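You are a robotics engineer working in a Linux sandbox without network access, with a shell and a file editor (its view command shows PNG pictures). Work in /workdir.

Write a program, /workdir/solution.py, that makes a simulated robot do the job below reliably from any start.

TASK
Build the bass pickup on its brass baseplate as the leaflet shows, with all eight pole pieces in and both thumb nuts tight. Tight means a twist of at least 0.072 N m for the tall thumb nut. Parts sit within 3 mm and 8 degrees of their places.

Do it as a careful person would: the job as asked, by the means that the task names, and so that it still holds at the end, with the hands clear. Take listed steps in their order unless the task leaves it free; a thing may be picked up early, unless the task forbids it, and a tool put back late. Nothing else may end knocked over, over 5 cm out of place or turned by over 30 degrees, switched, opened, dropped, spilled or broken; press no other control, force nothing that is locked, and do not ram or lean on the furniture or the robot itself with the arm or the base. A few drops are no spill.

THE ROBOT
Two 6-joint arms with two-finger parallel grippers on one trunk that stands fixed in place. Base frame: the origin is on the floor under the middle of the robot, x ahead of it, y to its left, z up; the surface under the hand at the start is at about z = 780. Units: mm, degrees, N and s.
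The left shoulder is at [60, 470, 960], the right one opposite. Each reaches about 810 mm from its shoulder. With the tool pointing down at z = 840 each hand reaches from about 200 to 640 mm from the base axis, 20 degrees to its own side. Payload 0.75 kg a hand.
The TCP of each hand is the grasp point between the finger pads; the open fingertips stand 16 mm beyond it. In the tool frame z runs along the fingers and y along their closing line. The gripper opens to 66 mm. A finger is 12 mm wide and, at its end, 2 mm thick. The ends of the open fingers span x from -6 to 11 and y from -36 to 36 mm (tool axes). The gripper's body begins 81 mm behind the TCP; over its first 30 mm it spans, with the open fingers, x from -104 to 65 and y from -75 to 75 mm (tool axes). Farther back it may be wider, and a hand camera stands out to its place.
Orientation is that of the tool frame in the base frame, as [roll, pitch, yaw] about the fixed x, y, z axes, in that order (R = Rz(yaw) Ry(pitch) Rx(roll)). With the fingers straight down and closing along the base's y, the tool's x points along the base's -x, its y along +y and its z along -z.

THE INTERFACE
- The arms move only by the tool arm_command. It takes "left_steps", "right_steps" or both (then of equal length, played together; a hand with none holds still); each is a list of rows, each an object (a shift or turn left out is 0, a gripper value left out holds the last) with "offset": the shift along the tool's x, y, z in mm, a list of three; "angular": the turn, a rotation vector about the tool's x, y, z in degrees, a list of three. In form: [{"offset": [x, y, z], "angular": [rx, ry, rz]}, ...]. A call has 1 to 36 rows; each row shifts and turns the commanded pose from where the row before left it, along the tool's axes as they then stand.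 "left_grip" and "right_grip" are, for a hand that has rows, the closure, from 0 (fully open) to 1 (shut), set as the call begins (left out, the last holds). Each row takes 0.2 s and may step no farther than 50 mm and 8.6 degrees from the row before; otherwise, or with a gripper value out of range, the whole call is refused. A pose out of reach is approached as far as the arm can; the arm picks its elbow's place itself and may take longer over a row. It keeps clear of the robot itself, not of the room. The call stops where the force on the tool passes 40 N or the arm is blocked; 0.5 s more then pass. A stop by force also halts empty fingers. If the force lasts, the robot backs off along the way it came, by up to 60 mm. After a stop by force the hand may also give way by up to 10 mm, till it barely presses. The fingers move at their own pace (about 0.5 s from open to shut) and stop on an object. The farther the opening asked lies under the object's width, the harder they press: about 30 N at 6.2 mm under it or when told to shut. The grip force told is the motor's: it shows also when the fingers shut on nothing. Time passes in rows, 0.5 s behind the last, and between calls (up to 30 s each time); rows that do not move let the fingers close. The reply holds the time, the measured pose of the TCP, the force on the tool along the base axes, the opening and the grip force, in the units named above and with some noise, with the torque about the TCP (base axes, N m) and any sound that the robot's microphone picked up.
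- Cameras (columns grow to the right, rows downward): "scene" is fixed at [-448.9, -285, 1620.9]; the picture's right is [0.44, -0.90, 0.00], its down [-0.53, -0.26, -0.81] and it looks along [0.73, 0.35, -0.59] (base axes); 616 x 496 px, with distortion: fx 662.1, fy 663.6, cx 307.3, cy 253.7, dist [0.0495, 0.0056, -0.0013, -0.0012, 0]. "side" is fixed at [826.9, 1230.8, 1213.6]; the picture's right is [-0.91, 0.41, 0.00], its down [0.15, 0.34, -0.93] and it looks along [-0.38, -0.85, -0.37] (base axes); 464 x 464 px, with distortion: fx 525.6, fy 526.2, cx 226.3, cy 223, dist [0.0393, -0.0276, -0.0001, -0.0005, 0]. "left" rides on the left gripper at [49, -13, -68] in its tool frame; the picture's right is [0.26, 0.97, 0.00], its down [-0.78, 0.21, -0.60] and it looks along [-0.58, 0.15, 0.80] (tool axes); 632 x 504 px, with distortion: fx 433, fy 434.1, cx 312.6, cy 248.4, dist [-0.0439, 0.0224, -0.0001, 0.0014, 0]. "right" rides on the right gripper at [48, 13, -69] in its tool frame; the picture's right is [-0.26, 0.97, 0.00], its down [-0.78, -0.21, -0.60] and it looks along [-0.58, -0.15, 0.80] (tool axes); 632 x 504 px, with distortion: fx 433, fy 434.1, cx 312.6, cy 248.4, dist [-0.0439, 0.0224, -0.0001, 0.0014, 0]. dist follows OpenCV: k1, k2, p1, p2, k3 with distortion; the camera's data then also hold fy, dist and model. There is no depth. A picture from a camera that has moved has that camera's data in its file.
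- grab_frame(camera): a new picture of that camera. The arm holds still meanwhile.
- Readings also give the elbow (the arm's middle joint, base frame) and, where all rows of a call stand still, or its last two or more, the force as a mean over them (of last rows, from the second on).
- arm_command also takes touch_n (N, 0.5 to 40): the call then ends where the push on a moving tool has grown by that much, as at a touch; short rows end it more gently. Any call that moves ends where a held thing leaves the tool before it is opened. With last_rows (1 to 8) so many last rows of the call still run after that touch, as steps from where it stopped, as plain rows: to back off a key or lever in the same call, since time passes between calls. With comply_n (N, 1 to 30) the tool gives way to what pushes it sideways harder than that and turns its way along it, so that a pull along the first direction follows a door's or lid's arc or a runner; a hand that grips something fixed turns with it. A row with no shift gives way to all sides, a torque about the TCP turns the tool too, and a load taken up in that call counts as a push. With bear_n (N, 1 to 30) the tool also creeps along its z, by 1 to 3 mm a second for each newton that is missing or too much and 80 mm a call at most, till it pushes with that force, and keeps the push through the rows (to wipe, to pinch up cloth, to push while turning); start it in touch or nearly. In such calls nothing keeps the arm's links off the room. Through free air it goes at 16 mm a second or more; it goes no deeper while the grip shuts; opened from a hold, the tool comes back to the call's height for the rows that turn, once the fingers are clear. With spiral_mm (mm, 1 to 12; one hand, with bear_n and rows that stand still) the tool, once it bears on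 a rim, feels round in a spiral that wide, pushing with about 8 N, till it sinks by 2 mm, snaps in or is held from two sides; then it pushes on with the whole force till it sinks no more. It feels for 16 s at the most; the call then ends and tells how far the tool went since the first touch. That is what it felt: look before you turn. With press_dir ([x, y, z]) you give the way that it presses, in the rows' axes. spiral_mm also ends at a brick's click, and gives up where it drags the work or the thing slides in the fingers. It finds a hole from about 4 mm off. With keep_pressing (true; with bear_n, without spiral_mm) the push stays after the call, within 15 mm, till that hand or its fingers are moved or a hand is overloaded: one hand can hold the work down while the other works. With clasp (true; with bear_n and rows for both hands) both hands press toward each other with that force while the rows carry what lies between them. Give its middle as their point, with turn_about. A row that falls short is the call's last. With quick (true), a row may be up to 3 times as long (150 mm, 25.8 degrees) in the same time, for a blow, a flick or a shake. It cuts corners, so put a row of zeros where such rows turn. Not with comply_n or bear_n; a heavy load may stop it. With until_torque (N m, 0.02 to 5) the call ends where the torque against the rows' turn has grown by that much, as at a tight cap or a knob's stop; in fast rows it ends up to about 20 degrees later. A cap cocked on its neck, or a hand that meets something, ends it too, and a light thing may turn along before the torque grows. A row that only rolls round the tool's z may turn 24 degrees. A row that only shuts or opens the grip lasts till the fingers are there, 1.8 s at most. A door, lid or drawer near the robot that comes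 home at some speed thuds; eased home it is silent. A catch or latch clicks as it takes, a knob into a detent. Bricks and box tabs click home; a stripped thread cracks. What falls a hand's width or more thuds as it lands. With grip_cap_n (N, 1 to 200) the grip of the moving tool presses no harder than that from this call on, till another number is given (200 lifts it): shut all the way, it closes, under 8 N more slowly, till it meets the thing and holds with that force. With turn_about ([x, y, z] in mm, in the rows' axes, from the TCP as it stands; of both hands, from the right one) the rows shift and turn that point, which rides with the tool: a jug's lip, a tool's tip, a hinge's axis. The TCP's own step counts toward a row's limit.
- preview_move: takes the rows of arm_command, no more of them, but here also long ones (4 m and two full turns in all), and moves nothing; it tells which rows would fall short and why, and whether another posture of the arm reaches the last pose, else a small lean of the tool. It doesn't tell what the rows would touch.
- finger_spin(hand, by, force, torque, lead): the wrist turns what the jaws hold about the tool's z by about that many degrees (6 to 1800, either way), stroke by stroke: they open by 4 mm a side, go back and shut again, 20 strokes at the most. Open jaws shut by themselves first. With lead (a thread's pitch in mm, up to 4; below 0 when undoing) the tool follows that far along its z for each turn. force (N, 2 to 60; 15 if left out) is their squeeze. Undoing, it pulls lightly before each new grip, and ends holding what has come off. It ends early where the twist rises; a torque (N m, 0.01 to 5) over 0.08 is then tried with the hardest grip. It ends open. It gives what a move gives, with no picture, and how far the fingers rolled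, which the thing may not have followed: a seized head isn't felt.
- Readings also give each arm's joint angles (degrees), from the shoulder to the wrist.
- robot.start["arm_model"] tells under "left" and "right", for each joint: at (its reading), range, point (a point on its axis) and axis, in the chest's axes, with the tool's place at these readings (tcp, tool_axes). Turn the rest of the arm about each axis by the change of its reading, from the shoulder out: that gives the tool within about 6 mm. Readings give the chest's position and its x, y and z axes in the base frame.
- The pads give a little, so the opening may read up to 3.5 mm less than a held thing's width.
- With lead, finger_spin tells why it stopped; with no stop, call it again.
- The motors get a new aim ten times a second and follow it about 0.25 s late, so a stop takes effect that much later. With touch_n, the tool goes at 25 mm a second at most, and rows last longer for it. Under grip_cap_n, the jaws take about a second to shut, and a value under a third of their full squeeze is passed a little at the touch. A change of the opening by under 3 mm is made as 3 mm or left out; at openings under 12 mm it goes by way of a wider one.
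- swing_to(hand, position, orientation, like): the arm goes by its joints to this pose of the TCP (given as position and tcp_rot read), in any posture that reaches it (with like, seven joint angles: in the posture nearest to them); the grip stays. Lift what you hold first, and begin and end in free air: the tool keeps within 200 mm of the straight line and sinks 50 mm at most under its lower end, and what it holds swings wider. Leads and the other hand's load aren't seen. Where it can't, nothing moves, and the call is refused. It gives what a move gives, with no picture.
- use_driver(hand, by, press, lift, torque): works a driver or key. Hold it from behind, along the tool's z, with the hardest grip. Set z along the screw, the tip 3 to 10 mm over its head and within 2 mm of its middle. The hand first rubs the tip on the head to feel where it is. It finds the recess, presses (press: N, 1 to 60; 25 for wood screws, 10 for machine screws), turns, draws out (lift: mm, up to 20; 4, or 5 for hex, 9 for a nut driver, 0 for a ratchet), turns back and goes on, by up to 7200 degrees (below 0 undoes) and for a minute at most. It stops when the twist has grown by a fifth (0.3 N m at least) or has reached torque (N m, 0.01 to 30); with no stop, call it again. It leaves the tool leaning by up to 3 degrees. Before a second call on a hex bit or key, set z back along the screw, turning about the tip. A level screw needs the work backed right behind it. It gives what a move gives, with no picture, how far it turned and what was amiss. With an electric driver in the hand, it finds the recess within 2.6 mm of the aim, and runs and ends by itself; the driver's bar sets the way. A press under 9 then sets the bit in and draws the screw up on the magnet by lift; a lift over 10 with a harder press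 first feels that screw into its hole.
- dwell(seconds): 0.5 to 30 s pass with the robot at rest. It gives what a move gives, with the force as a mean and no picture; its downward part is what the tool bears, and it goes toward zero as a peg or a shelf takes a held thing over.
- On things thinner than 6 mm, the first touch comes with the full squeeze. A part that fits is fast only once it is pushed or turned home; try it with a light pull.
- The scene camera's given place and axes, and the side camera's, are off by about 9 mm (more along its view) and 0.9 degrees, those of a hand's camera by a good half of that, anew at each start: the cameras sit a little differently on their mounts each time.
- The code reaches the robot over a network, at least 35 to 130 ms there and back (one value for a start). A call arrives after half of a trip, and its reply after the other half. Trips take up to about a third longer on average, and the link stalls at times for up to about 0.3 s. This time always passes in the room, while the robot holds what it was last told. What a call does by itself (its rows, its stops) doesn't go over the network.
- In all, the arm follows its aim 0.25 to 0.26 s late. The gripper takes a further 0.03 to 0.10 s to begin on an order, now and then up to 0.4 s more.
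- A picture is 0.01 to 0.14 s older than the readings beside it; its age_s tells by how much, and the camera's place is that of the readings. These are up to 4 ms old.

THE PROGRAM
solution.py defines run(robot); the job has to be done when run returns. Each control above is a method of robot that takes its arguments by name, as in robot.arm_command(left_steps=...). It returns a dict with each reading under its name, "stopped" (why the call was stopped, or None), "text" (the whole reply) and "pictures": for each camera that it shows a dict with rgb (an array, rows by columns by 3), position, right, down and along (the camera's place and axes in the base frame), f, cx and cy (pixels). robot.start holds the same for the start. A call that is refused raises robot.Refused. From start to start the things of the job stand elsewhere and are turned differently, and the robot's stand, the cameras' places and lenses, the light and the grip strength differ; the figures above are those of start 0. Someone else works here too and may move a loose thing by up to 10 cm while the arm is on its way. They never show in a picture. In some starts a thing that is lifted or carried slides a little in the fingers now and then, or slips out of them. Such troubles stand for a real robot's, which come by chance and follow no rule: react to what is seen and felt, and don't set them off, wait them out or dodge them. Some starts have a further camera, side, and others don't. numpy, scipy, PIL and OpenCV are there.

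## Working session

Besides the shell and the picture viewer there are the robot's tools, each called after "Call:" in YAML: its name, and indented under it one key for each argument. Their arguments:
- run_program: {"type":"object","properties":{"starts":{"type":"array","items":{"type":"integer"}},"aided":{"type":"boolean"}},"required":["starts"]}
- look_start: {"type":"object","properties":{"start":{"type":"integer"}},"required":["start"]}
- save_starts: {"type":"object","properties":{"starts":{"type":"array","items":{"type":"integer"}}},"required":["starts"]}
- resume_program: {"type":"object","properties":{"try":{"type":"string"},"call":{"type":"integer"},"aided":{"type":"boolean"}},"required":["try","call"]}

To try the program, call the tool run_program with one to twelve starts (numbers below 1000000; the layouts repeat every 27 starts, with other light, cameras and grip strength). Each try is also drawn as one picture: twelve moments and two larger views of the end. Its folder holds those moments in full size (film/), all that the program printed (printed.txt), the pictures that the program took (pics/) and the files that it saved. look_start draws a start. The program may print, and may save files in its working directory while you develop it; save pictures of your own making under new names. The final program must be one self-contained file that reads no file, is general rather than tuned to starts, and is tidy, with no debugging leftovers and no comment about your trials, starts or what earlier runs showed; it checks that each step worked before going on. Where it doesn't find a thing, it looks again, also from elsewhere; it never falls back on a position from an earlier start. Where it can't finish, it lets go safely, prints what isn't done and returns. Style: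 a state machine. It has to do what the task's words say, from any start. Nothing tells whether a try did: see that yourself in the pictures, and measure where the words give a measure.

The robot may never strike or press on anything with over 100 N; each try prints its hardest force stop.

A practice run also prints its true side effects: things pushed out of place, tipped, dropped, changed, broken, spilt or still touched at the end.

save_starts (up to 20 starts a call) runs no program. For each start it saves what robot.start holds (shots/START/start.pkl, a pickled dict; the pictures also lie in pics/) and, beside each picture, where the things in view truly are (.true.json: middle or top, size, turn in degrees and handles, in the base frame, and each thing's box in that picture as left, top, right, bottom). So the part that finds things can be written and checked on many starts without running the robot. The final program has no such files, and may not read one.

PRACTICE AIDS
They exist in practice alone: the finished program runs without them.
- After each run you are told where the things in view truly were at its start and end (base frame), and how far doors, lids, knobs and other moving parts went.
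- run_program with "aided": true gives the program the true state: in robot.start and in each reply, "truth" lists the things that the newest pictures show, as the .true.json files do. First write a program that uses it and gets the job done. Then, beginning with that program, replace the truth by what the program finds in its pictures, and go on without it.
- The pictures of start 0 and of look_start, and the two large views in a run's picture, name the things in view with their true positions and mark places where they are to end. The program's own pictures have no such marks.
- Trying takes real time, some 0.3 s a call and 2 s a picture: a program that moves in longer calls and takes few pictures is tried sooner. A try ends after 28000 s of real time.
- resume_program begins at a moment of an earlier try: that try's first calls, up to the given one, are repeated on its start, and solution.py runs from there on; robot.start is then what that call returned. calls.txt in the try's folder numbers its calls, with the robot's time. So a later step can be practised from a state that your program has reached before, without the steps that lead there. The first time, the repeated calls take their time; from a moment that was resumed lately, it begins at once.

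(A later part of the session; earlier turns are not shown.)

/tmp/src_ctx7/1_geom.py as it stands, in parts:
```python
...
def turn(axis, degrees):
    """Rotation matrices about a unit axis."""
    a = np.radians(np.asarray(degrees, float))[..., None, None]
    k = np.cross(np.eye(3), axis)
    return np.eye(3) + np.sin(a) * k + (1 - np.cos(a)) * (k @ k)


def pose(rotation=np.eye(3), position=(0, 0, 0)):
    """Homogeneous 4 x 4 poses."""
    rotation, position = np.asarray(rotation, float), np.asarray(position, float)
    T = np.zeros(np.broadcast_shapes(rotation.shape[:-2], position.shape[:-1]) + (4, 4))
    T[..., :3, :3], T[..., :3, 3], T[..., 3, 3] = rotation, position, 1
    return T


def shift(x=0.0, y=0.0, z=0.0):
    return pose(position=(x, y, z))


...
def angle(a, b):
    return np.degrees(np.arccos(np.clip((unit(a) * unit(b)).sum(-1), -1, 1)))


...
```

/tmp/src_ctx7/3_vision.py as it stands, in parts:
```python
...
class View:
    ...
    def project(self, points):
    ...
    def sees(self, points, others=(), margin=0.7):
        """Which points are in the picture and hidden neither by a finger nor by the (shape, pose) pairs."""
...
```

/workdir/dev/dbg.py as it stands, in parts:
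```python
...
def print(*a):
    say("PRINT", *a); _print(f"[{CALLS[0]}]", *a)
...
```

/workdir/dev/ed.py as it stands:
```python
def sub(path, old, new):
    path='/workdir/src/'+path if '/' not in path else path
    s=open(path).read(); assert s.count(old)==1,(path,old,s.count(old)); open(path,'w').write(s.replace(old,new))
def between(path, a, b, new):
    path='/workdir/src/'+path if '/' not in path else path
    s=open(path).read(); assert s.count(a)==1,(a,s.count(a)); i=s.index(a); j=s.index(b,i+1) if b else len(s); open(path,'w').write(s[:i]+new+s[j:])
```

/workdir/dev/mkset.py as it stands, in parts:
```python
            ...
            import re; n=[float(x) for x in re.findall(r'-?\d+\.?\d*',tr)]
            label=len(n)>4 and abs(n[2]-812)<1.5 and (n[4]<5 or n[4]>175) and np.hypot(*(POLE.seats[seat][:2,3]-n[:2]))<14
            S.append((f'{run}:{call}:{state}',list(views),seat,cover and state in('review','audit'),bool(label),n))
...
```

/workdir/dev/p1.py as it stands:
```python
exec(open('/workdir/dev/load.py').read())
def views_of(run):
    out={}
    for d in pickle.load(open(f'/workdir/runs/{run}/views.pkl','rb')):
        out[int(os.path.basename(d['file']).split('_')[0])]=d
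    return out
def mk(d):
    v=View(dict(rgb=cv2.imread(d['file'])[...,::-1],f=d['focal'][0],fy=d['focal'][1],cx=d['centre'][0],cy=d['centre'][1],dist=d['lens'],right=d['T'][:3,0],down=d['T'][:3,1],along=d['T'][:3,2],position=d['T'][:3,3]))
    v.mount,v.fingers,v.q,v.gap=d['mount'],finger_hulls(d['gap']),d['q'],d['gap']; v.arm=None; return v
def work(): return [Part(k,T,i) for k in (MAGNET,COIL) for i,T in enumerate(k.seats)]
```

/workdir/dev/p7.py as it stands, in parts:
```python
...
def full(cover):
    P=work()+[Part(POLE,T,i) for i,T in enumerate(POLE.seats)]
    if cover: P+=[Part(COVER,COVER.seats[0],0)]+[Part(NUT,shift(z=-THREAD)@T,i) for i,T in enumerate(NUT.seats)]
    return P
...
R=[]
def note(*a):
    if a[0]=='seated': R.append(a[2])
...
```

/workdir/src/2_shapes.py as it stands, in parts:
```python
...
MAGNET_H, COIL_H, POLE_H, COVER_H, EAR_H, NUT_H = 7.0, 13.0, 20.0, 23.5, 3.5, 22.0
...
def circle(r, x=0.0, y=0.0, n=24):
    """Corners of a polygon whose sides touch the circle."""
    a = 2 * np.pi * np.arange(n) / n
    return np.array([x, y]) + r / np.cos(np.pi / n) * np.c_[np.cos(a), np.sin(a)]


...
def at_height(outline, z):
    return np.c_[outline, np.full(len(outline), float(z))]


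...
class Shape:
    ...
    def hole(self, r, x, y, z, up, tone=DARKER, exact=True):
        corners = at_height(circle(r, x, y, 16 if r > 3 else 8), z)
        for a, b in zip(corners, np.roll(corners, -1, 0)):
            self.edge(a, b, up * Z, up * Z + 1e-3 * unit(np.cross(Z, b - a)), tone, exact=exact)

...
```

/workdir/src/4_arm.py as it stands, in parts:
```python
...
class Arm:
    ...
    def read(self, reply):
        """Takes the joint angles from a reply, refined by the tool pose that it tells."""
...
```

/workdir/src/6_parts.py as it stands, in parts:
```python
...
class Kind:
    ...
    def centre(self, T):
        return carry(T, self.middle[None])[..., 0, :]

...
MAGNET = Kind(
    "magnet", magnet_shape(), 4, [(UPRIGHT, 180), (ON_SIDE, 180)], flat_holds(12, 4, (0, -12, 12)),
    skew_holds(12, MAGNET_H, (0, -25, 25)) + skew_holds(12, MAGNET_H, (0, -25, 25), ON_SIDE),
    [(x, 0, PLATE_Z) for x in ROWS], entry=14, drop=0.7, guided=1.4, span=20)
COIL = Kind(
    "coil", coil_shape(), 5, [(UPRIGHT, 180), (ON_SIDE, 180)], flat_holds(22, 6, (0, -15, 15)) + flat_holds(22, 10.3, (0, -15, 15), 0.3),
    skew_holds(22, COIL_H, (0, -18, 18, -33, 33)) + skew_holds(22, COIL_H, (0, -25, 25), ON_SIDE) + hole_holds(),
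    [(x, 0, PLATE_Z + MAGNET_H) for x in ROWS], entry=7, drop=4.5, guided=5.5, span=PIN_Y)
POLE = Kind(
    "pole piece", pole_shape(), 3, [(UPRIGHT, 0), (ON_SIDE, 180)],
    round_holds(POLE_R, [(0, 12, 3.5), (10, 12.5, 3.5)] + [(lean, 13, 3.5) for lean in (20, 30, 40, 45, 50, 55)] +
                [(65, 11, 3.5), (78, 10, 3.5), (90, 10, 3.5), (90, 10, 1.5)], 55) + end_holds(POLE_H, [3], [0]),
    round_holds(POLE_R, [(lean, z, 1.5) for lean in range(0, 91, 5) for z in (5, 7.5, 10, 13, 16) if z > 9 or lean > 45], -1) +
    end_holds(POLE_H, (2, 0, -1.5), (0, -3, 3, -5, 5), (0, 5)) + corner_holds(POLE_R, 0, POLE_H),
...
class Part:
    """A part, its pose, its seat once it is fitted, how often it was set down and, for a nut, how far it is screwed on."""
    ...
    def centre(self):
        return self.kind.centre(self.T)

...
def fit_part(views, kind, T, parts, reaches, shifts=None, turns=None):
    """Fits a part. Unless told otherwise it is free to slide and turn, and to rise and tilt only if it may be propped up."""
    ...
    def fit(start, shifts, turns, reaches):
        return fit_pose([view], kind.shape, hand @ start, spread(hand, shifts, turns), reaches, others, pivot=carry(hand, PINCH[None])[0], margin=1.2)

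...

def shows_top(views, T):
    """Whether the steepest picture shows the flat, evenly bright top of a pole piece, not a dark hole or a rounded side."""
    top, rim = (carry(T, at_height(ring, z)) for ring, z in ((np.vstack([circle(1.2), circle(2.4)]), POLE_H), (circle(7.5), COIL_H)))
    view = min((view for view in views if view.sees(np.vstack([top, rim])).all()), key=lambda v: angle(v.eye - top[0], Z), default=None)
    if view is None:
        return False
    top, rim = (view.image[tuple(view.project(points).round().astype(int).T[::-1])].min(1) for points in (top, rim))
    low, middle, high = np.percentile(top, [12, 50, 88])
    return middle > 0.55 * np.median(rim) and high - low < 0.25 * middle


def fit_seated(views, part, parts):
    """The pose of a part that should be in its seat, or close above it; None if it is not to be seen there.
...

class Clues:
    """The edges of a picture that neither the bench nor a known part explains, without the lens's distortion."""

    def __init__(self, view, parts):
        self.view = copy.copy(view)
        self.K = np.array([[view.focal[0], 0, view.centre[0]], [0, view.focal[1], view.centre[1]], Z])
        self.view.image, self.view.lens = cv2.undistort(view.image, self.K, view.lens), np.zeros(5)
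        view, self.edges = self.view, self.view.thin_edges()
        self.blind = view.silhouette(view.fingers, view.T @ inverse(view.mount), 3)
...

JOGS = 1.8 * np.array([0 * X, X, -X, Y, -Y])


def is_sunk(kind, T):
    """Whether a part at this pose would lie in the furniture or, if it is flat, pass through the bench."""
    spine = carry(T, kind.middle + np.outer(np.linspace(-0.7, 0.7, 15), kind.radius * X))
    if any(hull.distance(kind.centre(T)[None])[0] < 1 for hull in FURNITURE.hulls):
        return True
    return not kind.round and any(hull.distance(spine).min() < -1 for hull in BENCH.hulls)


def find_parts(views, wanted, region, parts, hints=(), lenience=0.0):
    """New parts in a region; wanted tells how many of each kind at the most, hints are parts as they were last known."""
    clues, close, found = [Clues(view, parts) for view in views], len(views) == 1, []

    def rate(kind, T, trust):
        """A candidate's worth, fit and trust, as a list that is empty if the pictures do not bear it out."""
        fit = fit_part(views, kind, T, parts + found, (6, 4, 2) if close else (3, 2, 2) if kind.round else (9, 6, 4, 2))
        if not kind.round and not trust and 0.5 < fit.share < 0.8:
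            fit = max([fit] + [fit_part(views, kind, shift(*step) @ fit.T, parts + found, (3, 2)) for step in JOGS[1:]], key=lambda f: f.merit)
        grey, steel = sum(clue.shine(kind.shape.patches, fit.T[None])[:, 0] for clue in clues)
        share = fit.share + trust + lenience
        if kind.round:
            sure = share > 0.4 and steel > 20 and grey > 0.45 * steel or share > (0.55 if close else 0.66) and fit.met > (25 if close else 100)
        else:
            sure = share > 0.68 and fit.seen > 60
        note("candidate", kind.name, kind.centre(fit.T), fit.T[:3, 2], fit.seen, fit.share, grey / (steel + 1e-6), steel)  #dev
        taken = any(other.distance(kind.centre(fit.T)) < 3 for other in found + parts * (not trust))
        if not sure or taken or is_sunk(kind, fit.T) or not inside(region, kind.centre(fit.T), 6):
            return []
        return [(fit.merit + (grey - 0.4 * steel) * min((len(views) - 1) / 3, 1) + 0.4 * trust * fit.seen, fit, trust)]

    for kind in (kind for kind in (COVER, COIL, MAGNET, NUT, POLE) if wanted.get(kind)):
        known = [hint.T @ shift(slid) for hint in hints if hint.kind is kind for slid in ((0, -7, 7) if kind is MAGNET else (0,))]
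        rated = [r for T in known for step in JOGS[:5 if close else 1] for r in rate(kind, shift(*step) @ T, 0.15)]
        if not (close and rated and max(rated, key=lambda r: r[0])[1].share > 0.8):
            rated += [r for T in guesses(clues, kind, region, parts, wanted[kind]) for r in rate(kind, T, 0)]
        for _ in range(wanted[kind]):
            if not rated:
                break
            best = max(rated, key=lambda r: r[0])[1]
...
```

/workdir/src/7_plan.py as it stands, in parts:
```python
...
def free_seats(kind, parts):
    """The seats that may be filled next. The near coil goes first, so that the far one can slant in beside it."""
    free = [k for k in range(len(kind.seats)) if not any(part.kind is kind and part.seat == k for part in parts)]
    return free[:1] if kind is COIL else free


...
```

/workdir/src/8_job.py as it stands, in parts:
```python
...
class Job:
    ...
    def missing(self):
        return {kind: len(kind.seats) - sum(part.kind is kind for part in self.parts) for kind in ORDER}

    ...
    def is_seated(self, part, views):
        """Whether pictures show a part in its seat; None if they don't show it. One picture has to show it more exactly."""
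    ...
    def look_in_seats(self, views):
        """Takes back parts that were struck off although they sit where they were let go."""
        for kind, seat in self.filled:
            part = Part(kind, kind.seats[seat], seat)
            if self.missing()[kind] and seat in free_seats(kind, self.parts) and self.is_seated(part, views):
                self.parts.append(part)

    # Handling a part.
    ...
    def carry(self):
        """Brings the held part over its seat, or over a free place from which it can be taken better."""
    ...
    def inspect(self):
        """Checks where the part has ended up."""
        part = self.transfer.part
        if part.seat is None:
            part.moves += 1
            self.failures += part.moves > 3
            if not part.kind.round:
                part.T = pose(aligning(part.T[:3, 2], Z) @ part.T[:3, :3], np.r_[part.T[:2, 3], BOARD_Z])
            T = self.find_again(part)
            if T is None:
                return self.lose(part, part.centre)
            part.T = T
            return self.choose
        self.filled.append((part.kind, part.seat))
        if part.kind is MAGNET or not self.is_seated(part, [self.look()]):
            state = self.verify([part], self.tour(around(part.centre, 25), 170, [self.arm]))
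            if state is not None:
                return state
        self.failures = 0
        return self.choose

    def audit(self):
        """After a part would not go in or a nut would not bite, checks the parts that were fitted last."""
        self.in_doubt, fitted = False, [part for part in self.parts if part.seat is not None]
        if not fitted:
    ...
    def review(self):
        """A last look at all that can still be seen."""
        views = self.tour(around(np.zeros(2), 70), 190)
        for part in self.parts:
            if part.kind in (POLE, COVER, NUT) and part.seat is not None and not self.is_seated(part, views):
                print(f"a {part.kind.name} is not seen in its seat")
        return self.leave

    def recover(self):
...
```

```bash
cd /workdir && export OMP_NUM_THREADS=1; sed -i "s/ and np.hypot(\*(POLE.seats\[seat\]\[:2,3\]-n\[:2\]))<14/ and not (run=='022_start75' and seat==6)/; s/^print(len(S).*/print(len(S),sum(s[4] for s in S))/" dev/mkset.py; python dev/mkset.py; cat > dev/p10.py <<'E'
exec(open('/workdir/dev/p7.py').read().split("if __name__")[0])
S=pickle.load(open('dev/poleset.pkl','rb')); out=[]
@functools.lru_cache(40)
def cv(f): return mk(D[f])
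D={}
def stats(v,T):
    top,rim=(carry(T,at_height(r,z)) for r,z in((np.vstack([circle(1.2),circle(2.4)]),POLE_H),(circle(7.5),COIL_H)))
    wide=carry(T,at_height(np.vstack([circle(1.5),circle(3.0)]),POLE_H))
    if not v.sees(top).all(): return None
    g=lambda p: v.image[tuple(v.project(p).round().astype(int).T[::-1])].min(1)
    lo,mi,hi=np.percentile(g(top),[12,50,88]); l2,m2,h2=np.percentile(g(wide),[12,50,88])
    s=v.sees(rim)
    return angle(v.eye-top[0],Z),mi/np.median(g(rim[s])) if s.any() else np.nan,(hi-lo)/mi,(h2-l2)/m2,s.mean(),mi
part=int(sys.argv[1])
for name,ds,seat,cover,label,n in S[part*len(S)//2:(part+1)*len(S)//2]:
    for d in ds: D[d['file']]=d
    views=[cv(d['file']) for d in ds]; P=full(True) if cover else work()
    P=[o for o in P if not(o.kind is POLE and o.seat==seat)]; p=Part(POLE,POLE.seats[seat],seat)
    r=fit_seated(views,p,P); b=R[-1]
    fall=None
    if not cover and (b.share<0.7):
        st=[pose(turn(Z,a)@turn(Y,78),p.T[:3,3]+turn(Z,a)@[6.5,0,COIL_H+5])@shift(*-POLE.middle) for a in range(0,360,30)]
        f=max((fit_part(views,POLE,T,P,(6,4,2),[3,3,2],[8,8,8]) for T in st),key=lambda f:f.merit); fall=(f.share,f.seen,angle(f.T[:3,2],Z),POLE.centre(f.T)-p.T[:3,3])
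    out.append(dict(name=name,seat=seat,cover=cover,label=label,n=n,ok=r is not None,share=b.share,seen=b.seen,off=b.T[:3,3]-p.T[:3,3],st=[s for v in views if (s:=stats(v,b.T))],fall=fall,nv=len(views)))
pickle.dump(out,open(f'dev/polestats{part}.pkl','wb'))
E
time (python dev/p10.py 0 & python dev/p10.py 1; wait); cat > dev/p11.py <<'E'
import pickle,numpy as np
np.set_printoptions(suppress=True,linewidth=220,precision=2)
O=sum((pickle.load(open(f'dev/polestats{k}.pkl','rb')) for k in(0,1)),[])
pc=lambda a:np.percentile(a,[0,1,5,25,50,75,95,99,100])
for cover in(False,True):
    for multi in(False,True):
        P=[o for o in O if o['label'] and o['cover']==cover and (o['nv']>1)==multi]
        if not P: continue
        print('cover',cover,'multi',multi,len(P),'ok',sum(o['ok'] for o in P)); print(' share',pc([o['share'] for o in P]))
        s=np.array([s for o in P for s in o['st']]); 
        for k,nm in enumerate(('angle','bright','even','even3')): print(' ',nm,pc(s[:,k][np.isfinite(s[:,k])]))
        print('  median even3',pc([np.median([s[3] for s in o['st']]) for o in P if o['st']]),'fall-share',pc([o['fall'][0]-o['share'] for o in P if o['fall']] or [0]))
print('negatives, not dark')
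for o in O:
    if not o['label'] and o['st'] and np.nanmedian([s[1] for s in o['st']])>0.4: print(o['name'],o['seat'],o['ok'],'%.2f/%d'%(o['share'],o['seen']),o['off'],np.array(o['st'])[:,3],o['fall'] and '%.2f/%d %.0f %s'%o['fall'])
print('positives failing')
for o in O:
    if o['label'] and not o['ok'] and (o['nv']>1): print(o['name'],o['seat'],'%.2f/%d'%(o['share'],o['seen']),o['off'],np.array(o['st'])[:,[0,1,3,4]].round(2).tolist() if o['st'] else '')
E
python dev/p11.py
```

```text
695 621
cover False multi False 253 ok 238
 share [0.   0.48 0.54 0.68 0.75 0.81 0.88 0.95 1.  ]
  angle [ 3.    9.43 15.64 19.86 24.52 36.85 68.02 72.82 73.97]
  bright [0.78 0.93 0.98 1.06 1.14 1.26 1.55 1.71 1.84]
  even [0.   0.   0.01 0.02 0.04 0.06 0.1  0.32 0.61]
  even3 [0.   0.   0.01 0.03 0.06 0.08 0.25 0.57 1.08]
  median even3 [0.   0.   0.01 0.03 0.06 0.08 0.25 0.57 1.08] fall-share [-0.22 -0.22 -0.21 -0.15 -0.1  -0.04  0.06  0.19  0.46]
cover False multi True 57 ok 56
 share [0.56 0.57 0.62 0.68 0.73 0.76 0.81 0.86 0.86]
  angle [ 0.35  1.71  3.75 15.36 27.67 39.04 47.77 50.95 53.94]
  bright [0.9  0.92 1.01 1.13 1.32 1.45 1.75 2.36 2.56]
  even [0.   0.   0.01 0.01 0.03 0.06 0.17 0.34 0.67]
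  even3 [0.01 0.01 0.02 0.04 0.06 0.12 0.23 0.4  0.72]
  median even3 [0.02 0.02 0.03 0.05 0.06 0.09 0.18 0.26 0.28] fall-share [-0.26 -0.25 -0.24 -0.2  -0.16 -0.14 -0.09 -0.08 -0.07]
cover True multi True 311 ok 311
 share [0.58 0.61 0.65 0.69 0.72 0.75 0.79 0.81 0.87]
  angle [ 0.82  5.08 10.18 21.23 29.55 36.91 46.58 53.79 57.58]
  bright [1.18 1.27 1.41 1.81 2.1  2.36 2.73 3.17 3.67]
  even [0.   0.   0.   0.01 0.02 0.03 0.07 0.16 0.24]
  even3 [0.   0.   0.01 0.02 0.04 0.06 0.12 0.26 0.42]
  median even3 [0.01 0.01 0.02 0.03 0.04 0.05 0.08 0.21 0.38] fall-share [0. 0. 0. 0. 0. 0. 0. 0. 0.]
negatives, not dark
018_start3:422:inspect 1 False 0.50/48 [ 0.43 -0.1  -0.06] [1.3] 0.54/76 72 [ 4.32 -5.9  17.04]
022_start75:411:inspect 6 False 0.46/46 [1.39 0.12 0.03] [0.67] 0.59/70 79 [ 1.52  7.44 17.26]
022_start75:416:inspect 6 False 0.42/96 [ 1.14 -0.21 -0.02] [0.25 0.67] 0.45/142 73 [ 4.12  5.86 16.88]
022_start75:427:search 6 False 0.48/192 [ 1.29  0.72 -0.08] [0.52 0.08 0.24 0.45] 0.49/293 83 [ 1.09 -4.93 17.19]
022_start75:511:inspect 6 True 0.46/50 [-0.3   0.05  5.04] [0.13] 0.45/82 83 [-4.01 -0.76 18.56]
022_start75:516:inspect 6 False 0.44/96 [-0.97 -0.07  0.29] [0.98 0.35] 0.42/158 76 [-2.99  5.35 17.83]
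022_start75:528:search 6 True 0.46/222 [-0.65 -0.57  0.12] [0.74 0.66 0.26 0.29] 0.46/332 79 [-2.76  5.14 16.45]
022_start75:571:audit 6 False 0.39/115 [-0.78 -0.12  0.07] [0.86 0.14] 0.48/199 82 [-0.01  5.8  18.42]
022_start75:611:audit 6 False 0.42/144 [-0.77 -0.08 -0.15] [0.1  0.12 0.35] 0.45/221 84 [ 5.26  3.14 17.61]
022_start75:622:search 6 False 0.53/240 [1.32 0.04 0.18] [0.18 0.26 0.54 0.55 0.68] 0.45/379 80 [-3.24  5.12 16.89]
022_start75:622:search 6 False 0.53/240 [1.32 0.04 0.18] [0.18 0.26 0.54 0.55 0.68] 0.45/379 80 [-3.24  5.12 16.89]
022_start75:647:search 6 False 0.45/205 [ 0.73 -0.26  0.46] [0.08 0.39 0.53 0.82] 0.48/385 82 [-5.4  -3.55 18.79]
022_start75:647:search 6 False 0.45/205 [ 0.73 -0.26  0.46] [0.08 0.39 0.53 0.82] 0.48/385 82 [-5.4  -3.55 18.79]
1012:[387] 4 False 0.44/48 [-0.24  0.24 -0.01] [0.32] 0.49/76 84 [-4.28 -6.02 20.44]
1012:[390, 392] 1 False 0.34/96 [-0.59  0.78 -0.04] [0.4  2.12] 0.40/134 71 [-0.67 -7.33 15.47]
1012:[390, 392] 3 False 0.31/48 [-1.03  0.09  0.26] [0.03] 0.45/78 83 [-2.63  4.7  18.4 ]
1012:[390, 392] 4 False 0.40/96 [-0.08 -0.28  0.29] [0.29 0.83] 0.53/150 82 [-3.37 -5.36 16.95]
1012:[390, 392] 6 False 0.20/70 [-1.13  0.06 -0.07] [0.32] 0.47/97 88 [-3.52  5.64 16.78]
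1012:[390, 392] 7 False 0.46/76 [-0.76 -0.25 12.43] [0.58] 0.57/81 84 [-3.88  3.42 18.63]
1012:[390, 392, 394] 3 False 0.46/98 [0.79 0.28 0.44] [0.37 4.53] 0.35/128 80 [-5.61 -3.18 17.21]
1012:[390, 392, 394] 4 False 0.38/144 [-0.73 -0.03 -0.22] [0.28 0.71 0.74] 0.48/220 79 [-0.7  -5.86 16.54]
1012:[390, 392, 394] 6 False 0.36/123 [-0.27  0.03  0.23] [0.35 4.96] 0.38/173 85 [-3.81  5.48 17.18]
1012:[390, 392, 394] 7 False 0.49/100 [-0.17 -0.34  0.6 ] [0.41 6.15] 0.42/131 76 [ 4.94  3.02 17.74]
1012:[392, 394] 4 False 0.32/96 [-1.22 -0.1   0.01] [0.73 0.69] 0.46/112 69 [-0.59 -6.96 15.18]
1012:[394, 402, 404] 4 False 0.44/144 [ 0.13  0.29 -0.38] [0.96 0.67 0.37] 0.49/194 85 [ 2.37 -5.48 15.61]
1012:[394, 397, 399, 402, 404] 4 True 0.45/192 [-0.81  0.25 -0.34] [0.7  0.3  0.43 0.27] 0.51/294 81 [-0.57 -5.83 15.97]
1012:[397, 399, 402, 404] 4 True 0.48/144 [-0.85  0.19 -0.31] [0.29 0.43 0.28] 0.56/225 82 [-0.49 -5.72 15.86]
1012:[397, 399, 402, 404] 7 False 0.37/144 [0.87 0.31 0.17] [1.04 2.68 1.89] 0.48/217 72 [ 4.9  -3.5  14.49]
1012:[399, 402] 4 False 0.52/96 [ 0.34  0.08 -0.2 ] [0.31 0.69] 0.66/149 79 [-0.36 -5.9  16.19]
1012:[392] 4 False 0.38/48 [-1.33 -0.09 -0.12] [0.75] 0.65/69 77 [-1.4  -5.85 17.37]
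1012:[394] 4 False 0.48/60 [-0.68  0.18  8.87] [0.77] 0.52/73 90 [ 1.89 -4.5  16.96]
1012:[402] 4 False 0.65/48 [ 0.24  0.21 -0.24] [0.68] 0.60/68 68 [-0.09 -4.43 18.83]
1012:[404] 4 False 0.42/48 [0.82 0.06 0.02] [0.39] 0.59/76 76 [-1.69 -6.08 22.07]
positives failing
022_start77:588:audit 3 0.67/150 [0.33 0.39 0.66] [[36.68, 1.13, 0.05, 1.0], [17.91, 1.16, 0.27, 1.0], [40.27, 1.73, 0.06, 1.0]]
real	1m6.111s
user	1m56.835s
sys	0m0.390s
```

```bash
cd /workdir && export OMP_NUM_THREADS=1; python - <<'E'
exec(open('dev/ed.py').read())
f='src/6_parts.py'; s=open(f).read()
a=s.index('def shows_top('); b=s.index('class Clues:')
s=s[:a]+'''JOGS = 1.8 * np.array([0 * X, X, -X, Y, -Y])


def top_votes(views, T):
    """The shares of the pictures in which the top of a pole piece is bright, unlike a hole, and also even, unlike a rounded side."""
    top, rim = (carry(T, at_height(ring, z)) for ring, z in ((np.vstack([circle(1.5), circle(2.8)]), POLE_H), (circle(7.5), COIL_H)))
    votes = []
    for view in views:
        if view.sees(np.vstack([top, rim])).all():
            on_top, on_rim = (view.image[tuple(view.project(points).round().astype(int).T[::-1])].min(1) for points in (top, rim))
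            low, middle, high = np.percentile(on_top, [12, 50, 88])
            bright = middle > 0.55 * np.median(on_rim)
            votes.append((bright, bright and high - low < 0.25 * middle))
    return np.mean(votes, 0) if votes else (0, 0)


def fit_toppled(views, seat, parts):
    """Fits a pole piece that lies on its coil with one end over the hole."""
    starts = [pose(turn(Z, way) @ turn(Y, tilt), seat[:3, 3] + turn(Z, way) @ [6, 0, COIL_H + 4.5]) @ shift(*-POLE.middle)
              for way in range(0, 360, 20) for tilt in (62, 80)]
    return max((fit_part(views, POLE, T, parts, (6, 4, 2), [3, 3, 2], [8, 8, 8]) for T in starts), key=lambda fit: fit.merit)


def fit_seated(views, part, parts):
    """The pose of a part that should be in its seat, or close above it; None if it is not to be seen there.

    Several pictures also tell whether a magnet rides on a rail or a coil on such a magnet, and whether a pole piece has toppled.
    """
    kind = part.kind
    tight = ([0.3, 0.3, 0.3], [0.6, 0.6, 0.1]) if kind.round else ([1.5, 1.5, 0.3], [0.3, 0.3, 1])
    loose = ([0.3, 0.3, 1], [0.6, 0.6, 0.1]) if kind.round else ([3, 3, 3], [6, 6, 3])

    def near(T):
        steps = JOGS[:5 if kind is POLE else 3] * 0.45
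        return max((fit_part(views, kind, shift(*step) @ T, parts, (5, 3, 2), *tight) for step in steps), key=lambda fit: fit.merit)

    best = first = near(part.T)
    if kind is POLE and len(views) > 1:
        best = first = max(first, near(kind.seats[part.seat]), key=lambda fit: fit.merit)
    if first.share < (0.5 if kind.round else 0.6 if kind is MAGNET else 0.75):
        raised = [fit_part(views, kind, shift(z=height) @ part.T, parts, (4, 3, 2) if kind.round else (20, 14, 8, 5, 3, 2), *loose)
                  for height in np.linspace(0, kind.entry, 4)]
        best = max([first] + raised, key=lambda fit: fit.merit + 0.08 * fit.seen * (fit is first))
    if kind in (MAGNET, COIL) and len(views) > 1:
        canted = [near(shift(z=1.4) @ part.T @ pose(turn(X, roll), kind.middle) @ shift(*-kind.middle)) for roll in (-12, 12)]
        note("cant", "%.2f" % best.share, *["%.2f" % fit.share for fit in canted], len(views))  #dev
        best = max([best] + canted, key=lambda fit: fit.share + 0.08 * (fit is best))
    note("seated", part, best, first)  #dev
    if kind is not POLE:
        return best.T if best.share > 0.45 and best.met > 15 else None
    bright, even = top_votes(views, best.T)
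    if len(views) > 1 and bright > 0.5 and best.share < 0.65:
        toppled = fit_toppled(views, part.T, parts)
        note("toppled", "%.2f" % toppled.share, kind.centre(toppled.T), toppled.T[:3, 2])  #dev
        if toppled.share > max(best.share + 0.08 * (even > 0.5), 0.48):
            return toppled.T
    return best.T if best.share > 0.53 and best.met > 15 and even >= 0.5 else None


'''+s[b:]
s=s.replace('''JOGS = 1.8 * np.array([0 * X, X, -X, Y, -Y])


def is_sunk''','def is_sunk')
open(f,'w').write(s)
E
cat > dev/p12.py <<'E'
exec(open('/workdir/dev/p7.py').read().split("if __name__")[0])
S=pickle.load(open('dev/poleset.pkl','rb')); out=[]; D={}; rng=np.random.default_rng(0)
@functools.lru_cache(40)
def cv(f): return mk(D[f])
part=int(sys.argv[1])
for name,ds,seat,cover,label,n in S[part*len(S)//2:(part+1)*len(S)//2]:
    for d in ds: D[d['file']]=d
    views=[cv(d['file']) for d in ds]; P=full(True) if cover else work()
    P=[o for o in P if not(o.kind is POLE and o.seat==seat)]; p=Part(POLE,shift(*rng.normal(0,0.8 if len(ds)>1 else 0.2,2))@POLE.seats[seat],seat)
    r=fit_seated(views,p,P); b=R[-1]
    res='none' if r is None else 'toppled' if angle(r[:3,2],Z)>20 else 'raised' if abs(r[2,3]-802)>2.5 else 'seated'
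    out.append(dict(name=name,seat=seat,cover=cover,label=label,n=n,res=res,share=b.share,seen=b.seen,off=b.T[:3,3]-POLE.seats[seat][:3,3],votes=top_votes(views,b.T),nv=len(views),T=r))
pickle.dump(out,open(f'dev/polestats{part}.pkl','wb'))
E
time (python dev/p12.py 0 & python dev/p12.py 1; wait); cat > dev/p13.py <<'E'
import pickle,numpy as np,collections
np.set_printoptions(suppress=True,linewidth=220,precision=2)
O=sum((pickle.load(open(f'dev/polestats{k}.pkl','rb')) for k in(0,1)),[])
for k,n in sorted(collections.Counter((o['label'],o['cover'],o['nv']>1,o['res']) for o in O).items()): print('label,cover,multi,res',k,n)
P=[o for o in O if o['label'] and o['nv']>1]
print('share',np.percentile([o['share'] for o in P],[0,1,5,50]),'off',np.percentile([np.linalg.norm(o['off']) for o in P],[50,95,99,100]),'z',np.percentile([o['off'][2] for o in P],[0,1,99,100]))
for o in O:
    if (o['label'] and o['res']!='seated' and o['nv']>1) or (not o['label'] and (o['res']!='none' or o['n']==['lying'])): print(o['label'],o['name'],o['seat'],o['res'],'%.2f/%d'%(o['share'],o['seen']),o['votes'],'' if o['T'] is None else (o['T']@[0,0,10,1])[:3],'' if o['T'] is None else o['T'][:3,2])
E
python dev/p13.py
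```

```text
label,cover,multi,res (False, False, False, 'none') 28
label,cover,multi,res (False, False, True, 'none') 29
label,cover,multi,res (False, False, True, 'toppled') 16
label,cover,multi,res (False, True, True, 'none') 1
label,cover,multi,res (True, False, False, 'none') 22
label,cover,multi,res (True, False, False, 'raised') 1
label,cover,multi,res (True, False, False, 'seated') 230
label,cover,multi,res (True, False, True, 'seated') 57
label,cover,multi,res (True, True, True, 'none') 1
label,cover,multi,res (True, True, True, 'seated') 310
share [0.59 0.62 0.66 0.73] off [0.8  1.34 1.57 1.84] z [-0.49 -0.24  0.78  0.9 ]
False 022_start75:416:inspect 6 toppled 0.48/96 [1.  0.5] [ 14.18   5.45 820.72] [ 0.14 -0.88  0.46]
False 022_start75:427:search 6 toppled 0.55/192 [1.   0.25] [ 14.1    5.26 820.36] [ 0.12 -0.91  0.39]
False 022_start75:516:inspect 6 toppled 0.45/96 [1. 0.] [ 16.33  12.52 820.12] [0.67 0.48 0.57]
False 022_start75:528:search 6 toppled 0.47/222 [1. 0.] [ 12.86  14.25 818.96] [0.2  0.84 0.51]
False 022_start75:622:search 6 toppled 0.52/240 [1.  0.4] [  8.53  12.33 818.76] [-0.77  0.63  0.15]
False 022_start75:647:search 6 toppled 0.48/208 [1.   0.25] [  7.89  12.35 819.91] [-0.69  0.61  0.4 ]
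False 022_start75:647:search 6 toppled 0.50/207 [1.   0.25] [  8.82  12.99 818.5 ] [-0.75  0.64  0.16]
True 027_start1010:review 6 none 0.67/132 [1.   0.33]  
False 1012:[387] 4 none 0.48/48 [1. 0.]  
False 1012:[390, 392] 3 toppled 0.33/48 [1. 0.] [ -7.04  20.49 819.  ] [ 0.48 -0.77  0.41]
False 1012:[390, 392] 4 toppled 0.42/96 [1.  0.5] [  9.63 -33.44 820.78] [-0.08 -0.86  0.5 ]
False 1012:[390, 392] 7 toppled 0.35/48 [1. 0.] [  8.25  31.7  820.9 ] [-0.43  0.9   0.09]
False 1012:[390, 392, 394] 4 toppled 0.37/144 [1. 0.] [ 10.23 -34.63 818.88] [-0.09 -0.85  0.52]
False 1012:[392, 394] 4 toppled 0.45/96 [1. 0.] [  9.71 -33.64 820.31] [-0.08 -0.89  0.44]
False 1012:[394, 402, 404] 4 toppled 0.46/144 [1. 0.] [  9.67 -33.45 820.48] [-0.1  -0.88  0.46]
False 1012:[394, 397, 399, 402, 404] 4 toppled 0.46/192 [1.   0.25] [  9.64 -33.71 820.21] [-0.08 -0.89  0.45]
False 1012:[397, 399, 402, 404] 4 toppled 0.49/144 [1.   0.33] [  9.62 -33.43 820.45] [-0.08 -0.86  0.51]
False 1012:[399, 402] 4 toppled 0.51/96 [1. 0.] [ 11.24 -34.38 818.26] [ 0.15 -0.95  0.27]
False 1012:[392] 4 none 0.40/48 [1. 0.]  
False 1012:[394] 4 none 0.48/48 [1. 0.]  
False 1012:[402] 4 none 0.62/48 [1. 0.]  
False 1012:[404] 4 none 0.44/48 [1. 0.]  
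real	2m4.981s
user	3m52.953s
sys	0m0.381s
```

```bash
cd /workdir && export OMP_NUM_THREADS=1; python - <<'E'
exec(open('dev/ed.py').read())
f='src/6_parts.py'
sub(f,'''        if view.sees(np.vstack([top, rim])).all():
''','''        if view.sees(np.vstack([top, rim])).all() and (len(views) == 1 or angle(view.eye - top[0], Z) < 46):
''')
sub(f,'''    if len(views) > 1 and bright > 0.5 and best.share < 0.65:
        toppled =''','''    if len(views) > 1 and bright > 0.5:
        if best.share > 0.63 and best.met > 50:
            return best.T
        toppled =''')
sub(f,'"""The shares of the pictures in which','"""The shares of the steep pictures in which')
f='src/8_job.py'
sub(f,'''        """Takes back parts that were struck off although they sit where they were let go."""
        for kind, seat in self.filled:
            part = Part(kind, kind.seats[seat], seat)
            if self.missing()[kind] and seat in free_seats(kind, self.parts) and self.is_seated(part, views):
                self.parts.append(part)
''','''        """Takes back parts that were struck off although they sit where they were let go, and pole pieces that have toppled there."""
        for kind, seat in self.filled:
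            if self.missing()[kind] and seat in free_seats(kind, self.parts):
                part = Part(kind, kind.seats[seat], seat)
                seated = self.is_seated(part, views)
                if seated or (seated is not None and kind is POLE):
                    part.seat = seat if seated else None
                    self.parts.append(part)
''')
sub(f,'''        self.failures = 0
        return self.choose

    def audit(self):
        """After a part would not go in or a nut would not bite, checks the parts that were fitted last."""
''','''        self.failures, self.in_doubt = 0, part.kind is POLE and not free_seats(POLE, self.parts)
        return self.choose

    def audit(self):
        """Checks the parts that were fitted last: before the cover goes on, and after a part would not go in or a nut would not bite."""
''')
sub(f,'''                print(f"a {part.kind.name} is not seen in its seat")
''','''                print(f"a {part.kind.name} is not seen in its seat")
                part.seat = None
''')
E
(python dev/p12.py 0 & python dev/p12.py 1; wait); python dev/p13.py; sed -n 1,45p runs/027_start1011/calls.txt | awk '{print $1":"$2":"substr($4,1,5)}' | tr '\n' ' '; ls runs/027_start1011/film
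```

```text
label,cover,multi,res (False, False, False, 'none') 28
label,cover,multi,res (False, False, True, 'none') 30
label,cover,multi,res (False, False, True, 'toppled') 15
label,cover,multi,res (False, True, True, 'none') 1
label,cover,multi,res (True, False, False, 'none') 22
label,cover,multi,res (True, False, False, 'raised') 1
label,cover,multi,res (True, False, False, 'seated') 230
label,cover,multi,res (True, False, True, 'none') 1
label,cover,multi,res (True, False, True, 'seated') 56
label,cover,multi,res (True, True, True, 'seated') 311
share [0.59 0.62 0.66 0.73] off [0.8  1.34 1.57 1.84] z [-0.49 -0.24  0.78  0.9 ]
False 022_start75:416:inspect 6 toppled 0.48/96 [1.  0.5] [ 14.18   5.45 820.72] [ 0.14 -0.88  0.46]
False 022_start75:427:search 6 toppled 0.55/192 [1.   0.25] [ 14.1    5.26 820.36] [ 0.12 -0.91  0.39]
False 022_start75:516:inspect 6 toppled 0.45/96 [1. 0.] [ 16.33  12.52 820.12] [0.67 0.48 0.57]
False 022_start75:528:search 6 toppled 0.47/222 [1. 0.] [ 12.86  14.25 818.96] [0.2  0.84 0.51]
False 022_start75:611:audit 6 toppled 0.43/144 [1.  0.5] [ 12.42  15.33 819.53] [0.16 0.93 0.32]
False 022_start75:622:search 6 toppled 0.52/240 [1.  0.5] [  8.53  12.33 818.76] [-0.77  0.63  0.15]
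False 022_start75:647:search 6 toppled 0.48/208 [1. 0.] [  7.89  12.35 819.91] [-0.69  0.61  0.4 ]
False 022_start75:647:search 6 toppled 0.50/207 [1. 0.] [  8.82  12.99 818.5 ] [-0.75  0.64  0.16]
False 1012:[387] 4 none 0.48/48 [1. 0.]  
True 1012:[390, 392] 2 none 0.78/86 (0, 0)  
False 1012:[390, 392] 4 toppled 0.42/96 [1.  0.5] [  9.63 -33.44 820.78] [-0.08 -0.86  0.5 ]
False 1012:[390, 392, 394] 4 toppled 0.37/144 [1. 0.] [ 10.23 -34.63 818.88] [-0.09 -0.85  0.52]
False 1012:[392, 394] 4 toppled 0.45/96 [1. 0.] [  9.71 -33.64 820.31] [-0.08 -0.89  0.44]
False 1012:[394, 402, 404] 4 toppled 0.46/144 [1. 0.] [  9.67 -33.45 820.48] [-0.1  -0.88  0.46]
False 1012:[394, 397, 399, 402, 404] 4 toppled 0.46/192 [1.   0.25] [  9.64 -33.71 820.21] [-0.08 -0.89  0.45]
False 1012:[397, 399, 402, 404] 4 toppled 0.49/144 [1.   0.33] [  9.62 -33.43 820.45] [-0.08 -0.86  0.51]
False 1012:[399, 402] 4 toppled 0.51/96 [1. 0.] [ 11.24 -34.38 818.26] [ 0.15 -0.95  0.27]
False 1012:[392] 4 none 0.40/48 [1. 0.]  
False 1012:[394] 4 none 0.48/48 [1. 0.]  
False 1012:[402] 4 none 0.62/48 [1. 0.]  
False 1012:[404] 4 none 0.44/48 [1. 0.]  
1:0.9:swing 2:2.3:arm_c 3:3.1:swing 4:4.9:arm_c 5:9.4:arm_c 6:10.8:arm_c 7:11.8:swing 8:13.3:arm_c 9:15.9:arm_c 10:22.1:arm_c 11:22.2:grab_ 12:26.0:arm_c 13:26.1:grab_ 14:28.2:arm_c 15:28.2:grab_ 16:30.7:arm_c 17:30.8:grab_ 18:33.1:arm_c 19:33.2:grab_ 20:37.8:arm_c 21:37.9:grab_ 22:42.3:arm_c 23:46.1:arm_c 24:46.2:grab_ 25:50.7:arm_c 26:50.9:grab_ 27:55.0:arm_c 28:55.1:grab_ 29:58.1:arm_c 30:58.1:grab_ 31:62.1:arm_c 32:62.1:grab_ 33:91.3:arm_c 34:95.4:arm_c 35:95.5:grab_ 36:97.6:arm_c 37:98.5:arm_c 38:99.2:arm_c 39:100.0:arm_c 40:100.8:arm_c 41:101.6:arm_c 42:102.4:arm_c 43:103.2:arm_c 44:104.2:arm_c 45:106.2:arm_c 00_0s.png
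01_46s.png
02_98s.png
03_138s.png
04_207s.png
05_259s.png
06_374s.png
07_474s.png
08_662s.png
09_907s.png
10_1008s.png
11_1176s.png
```

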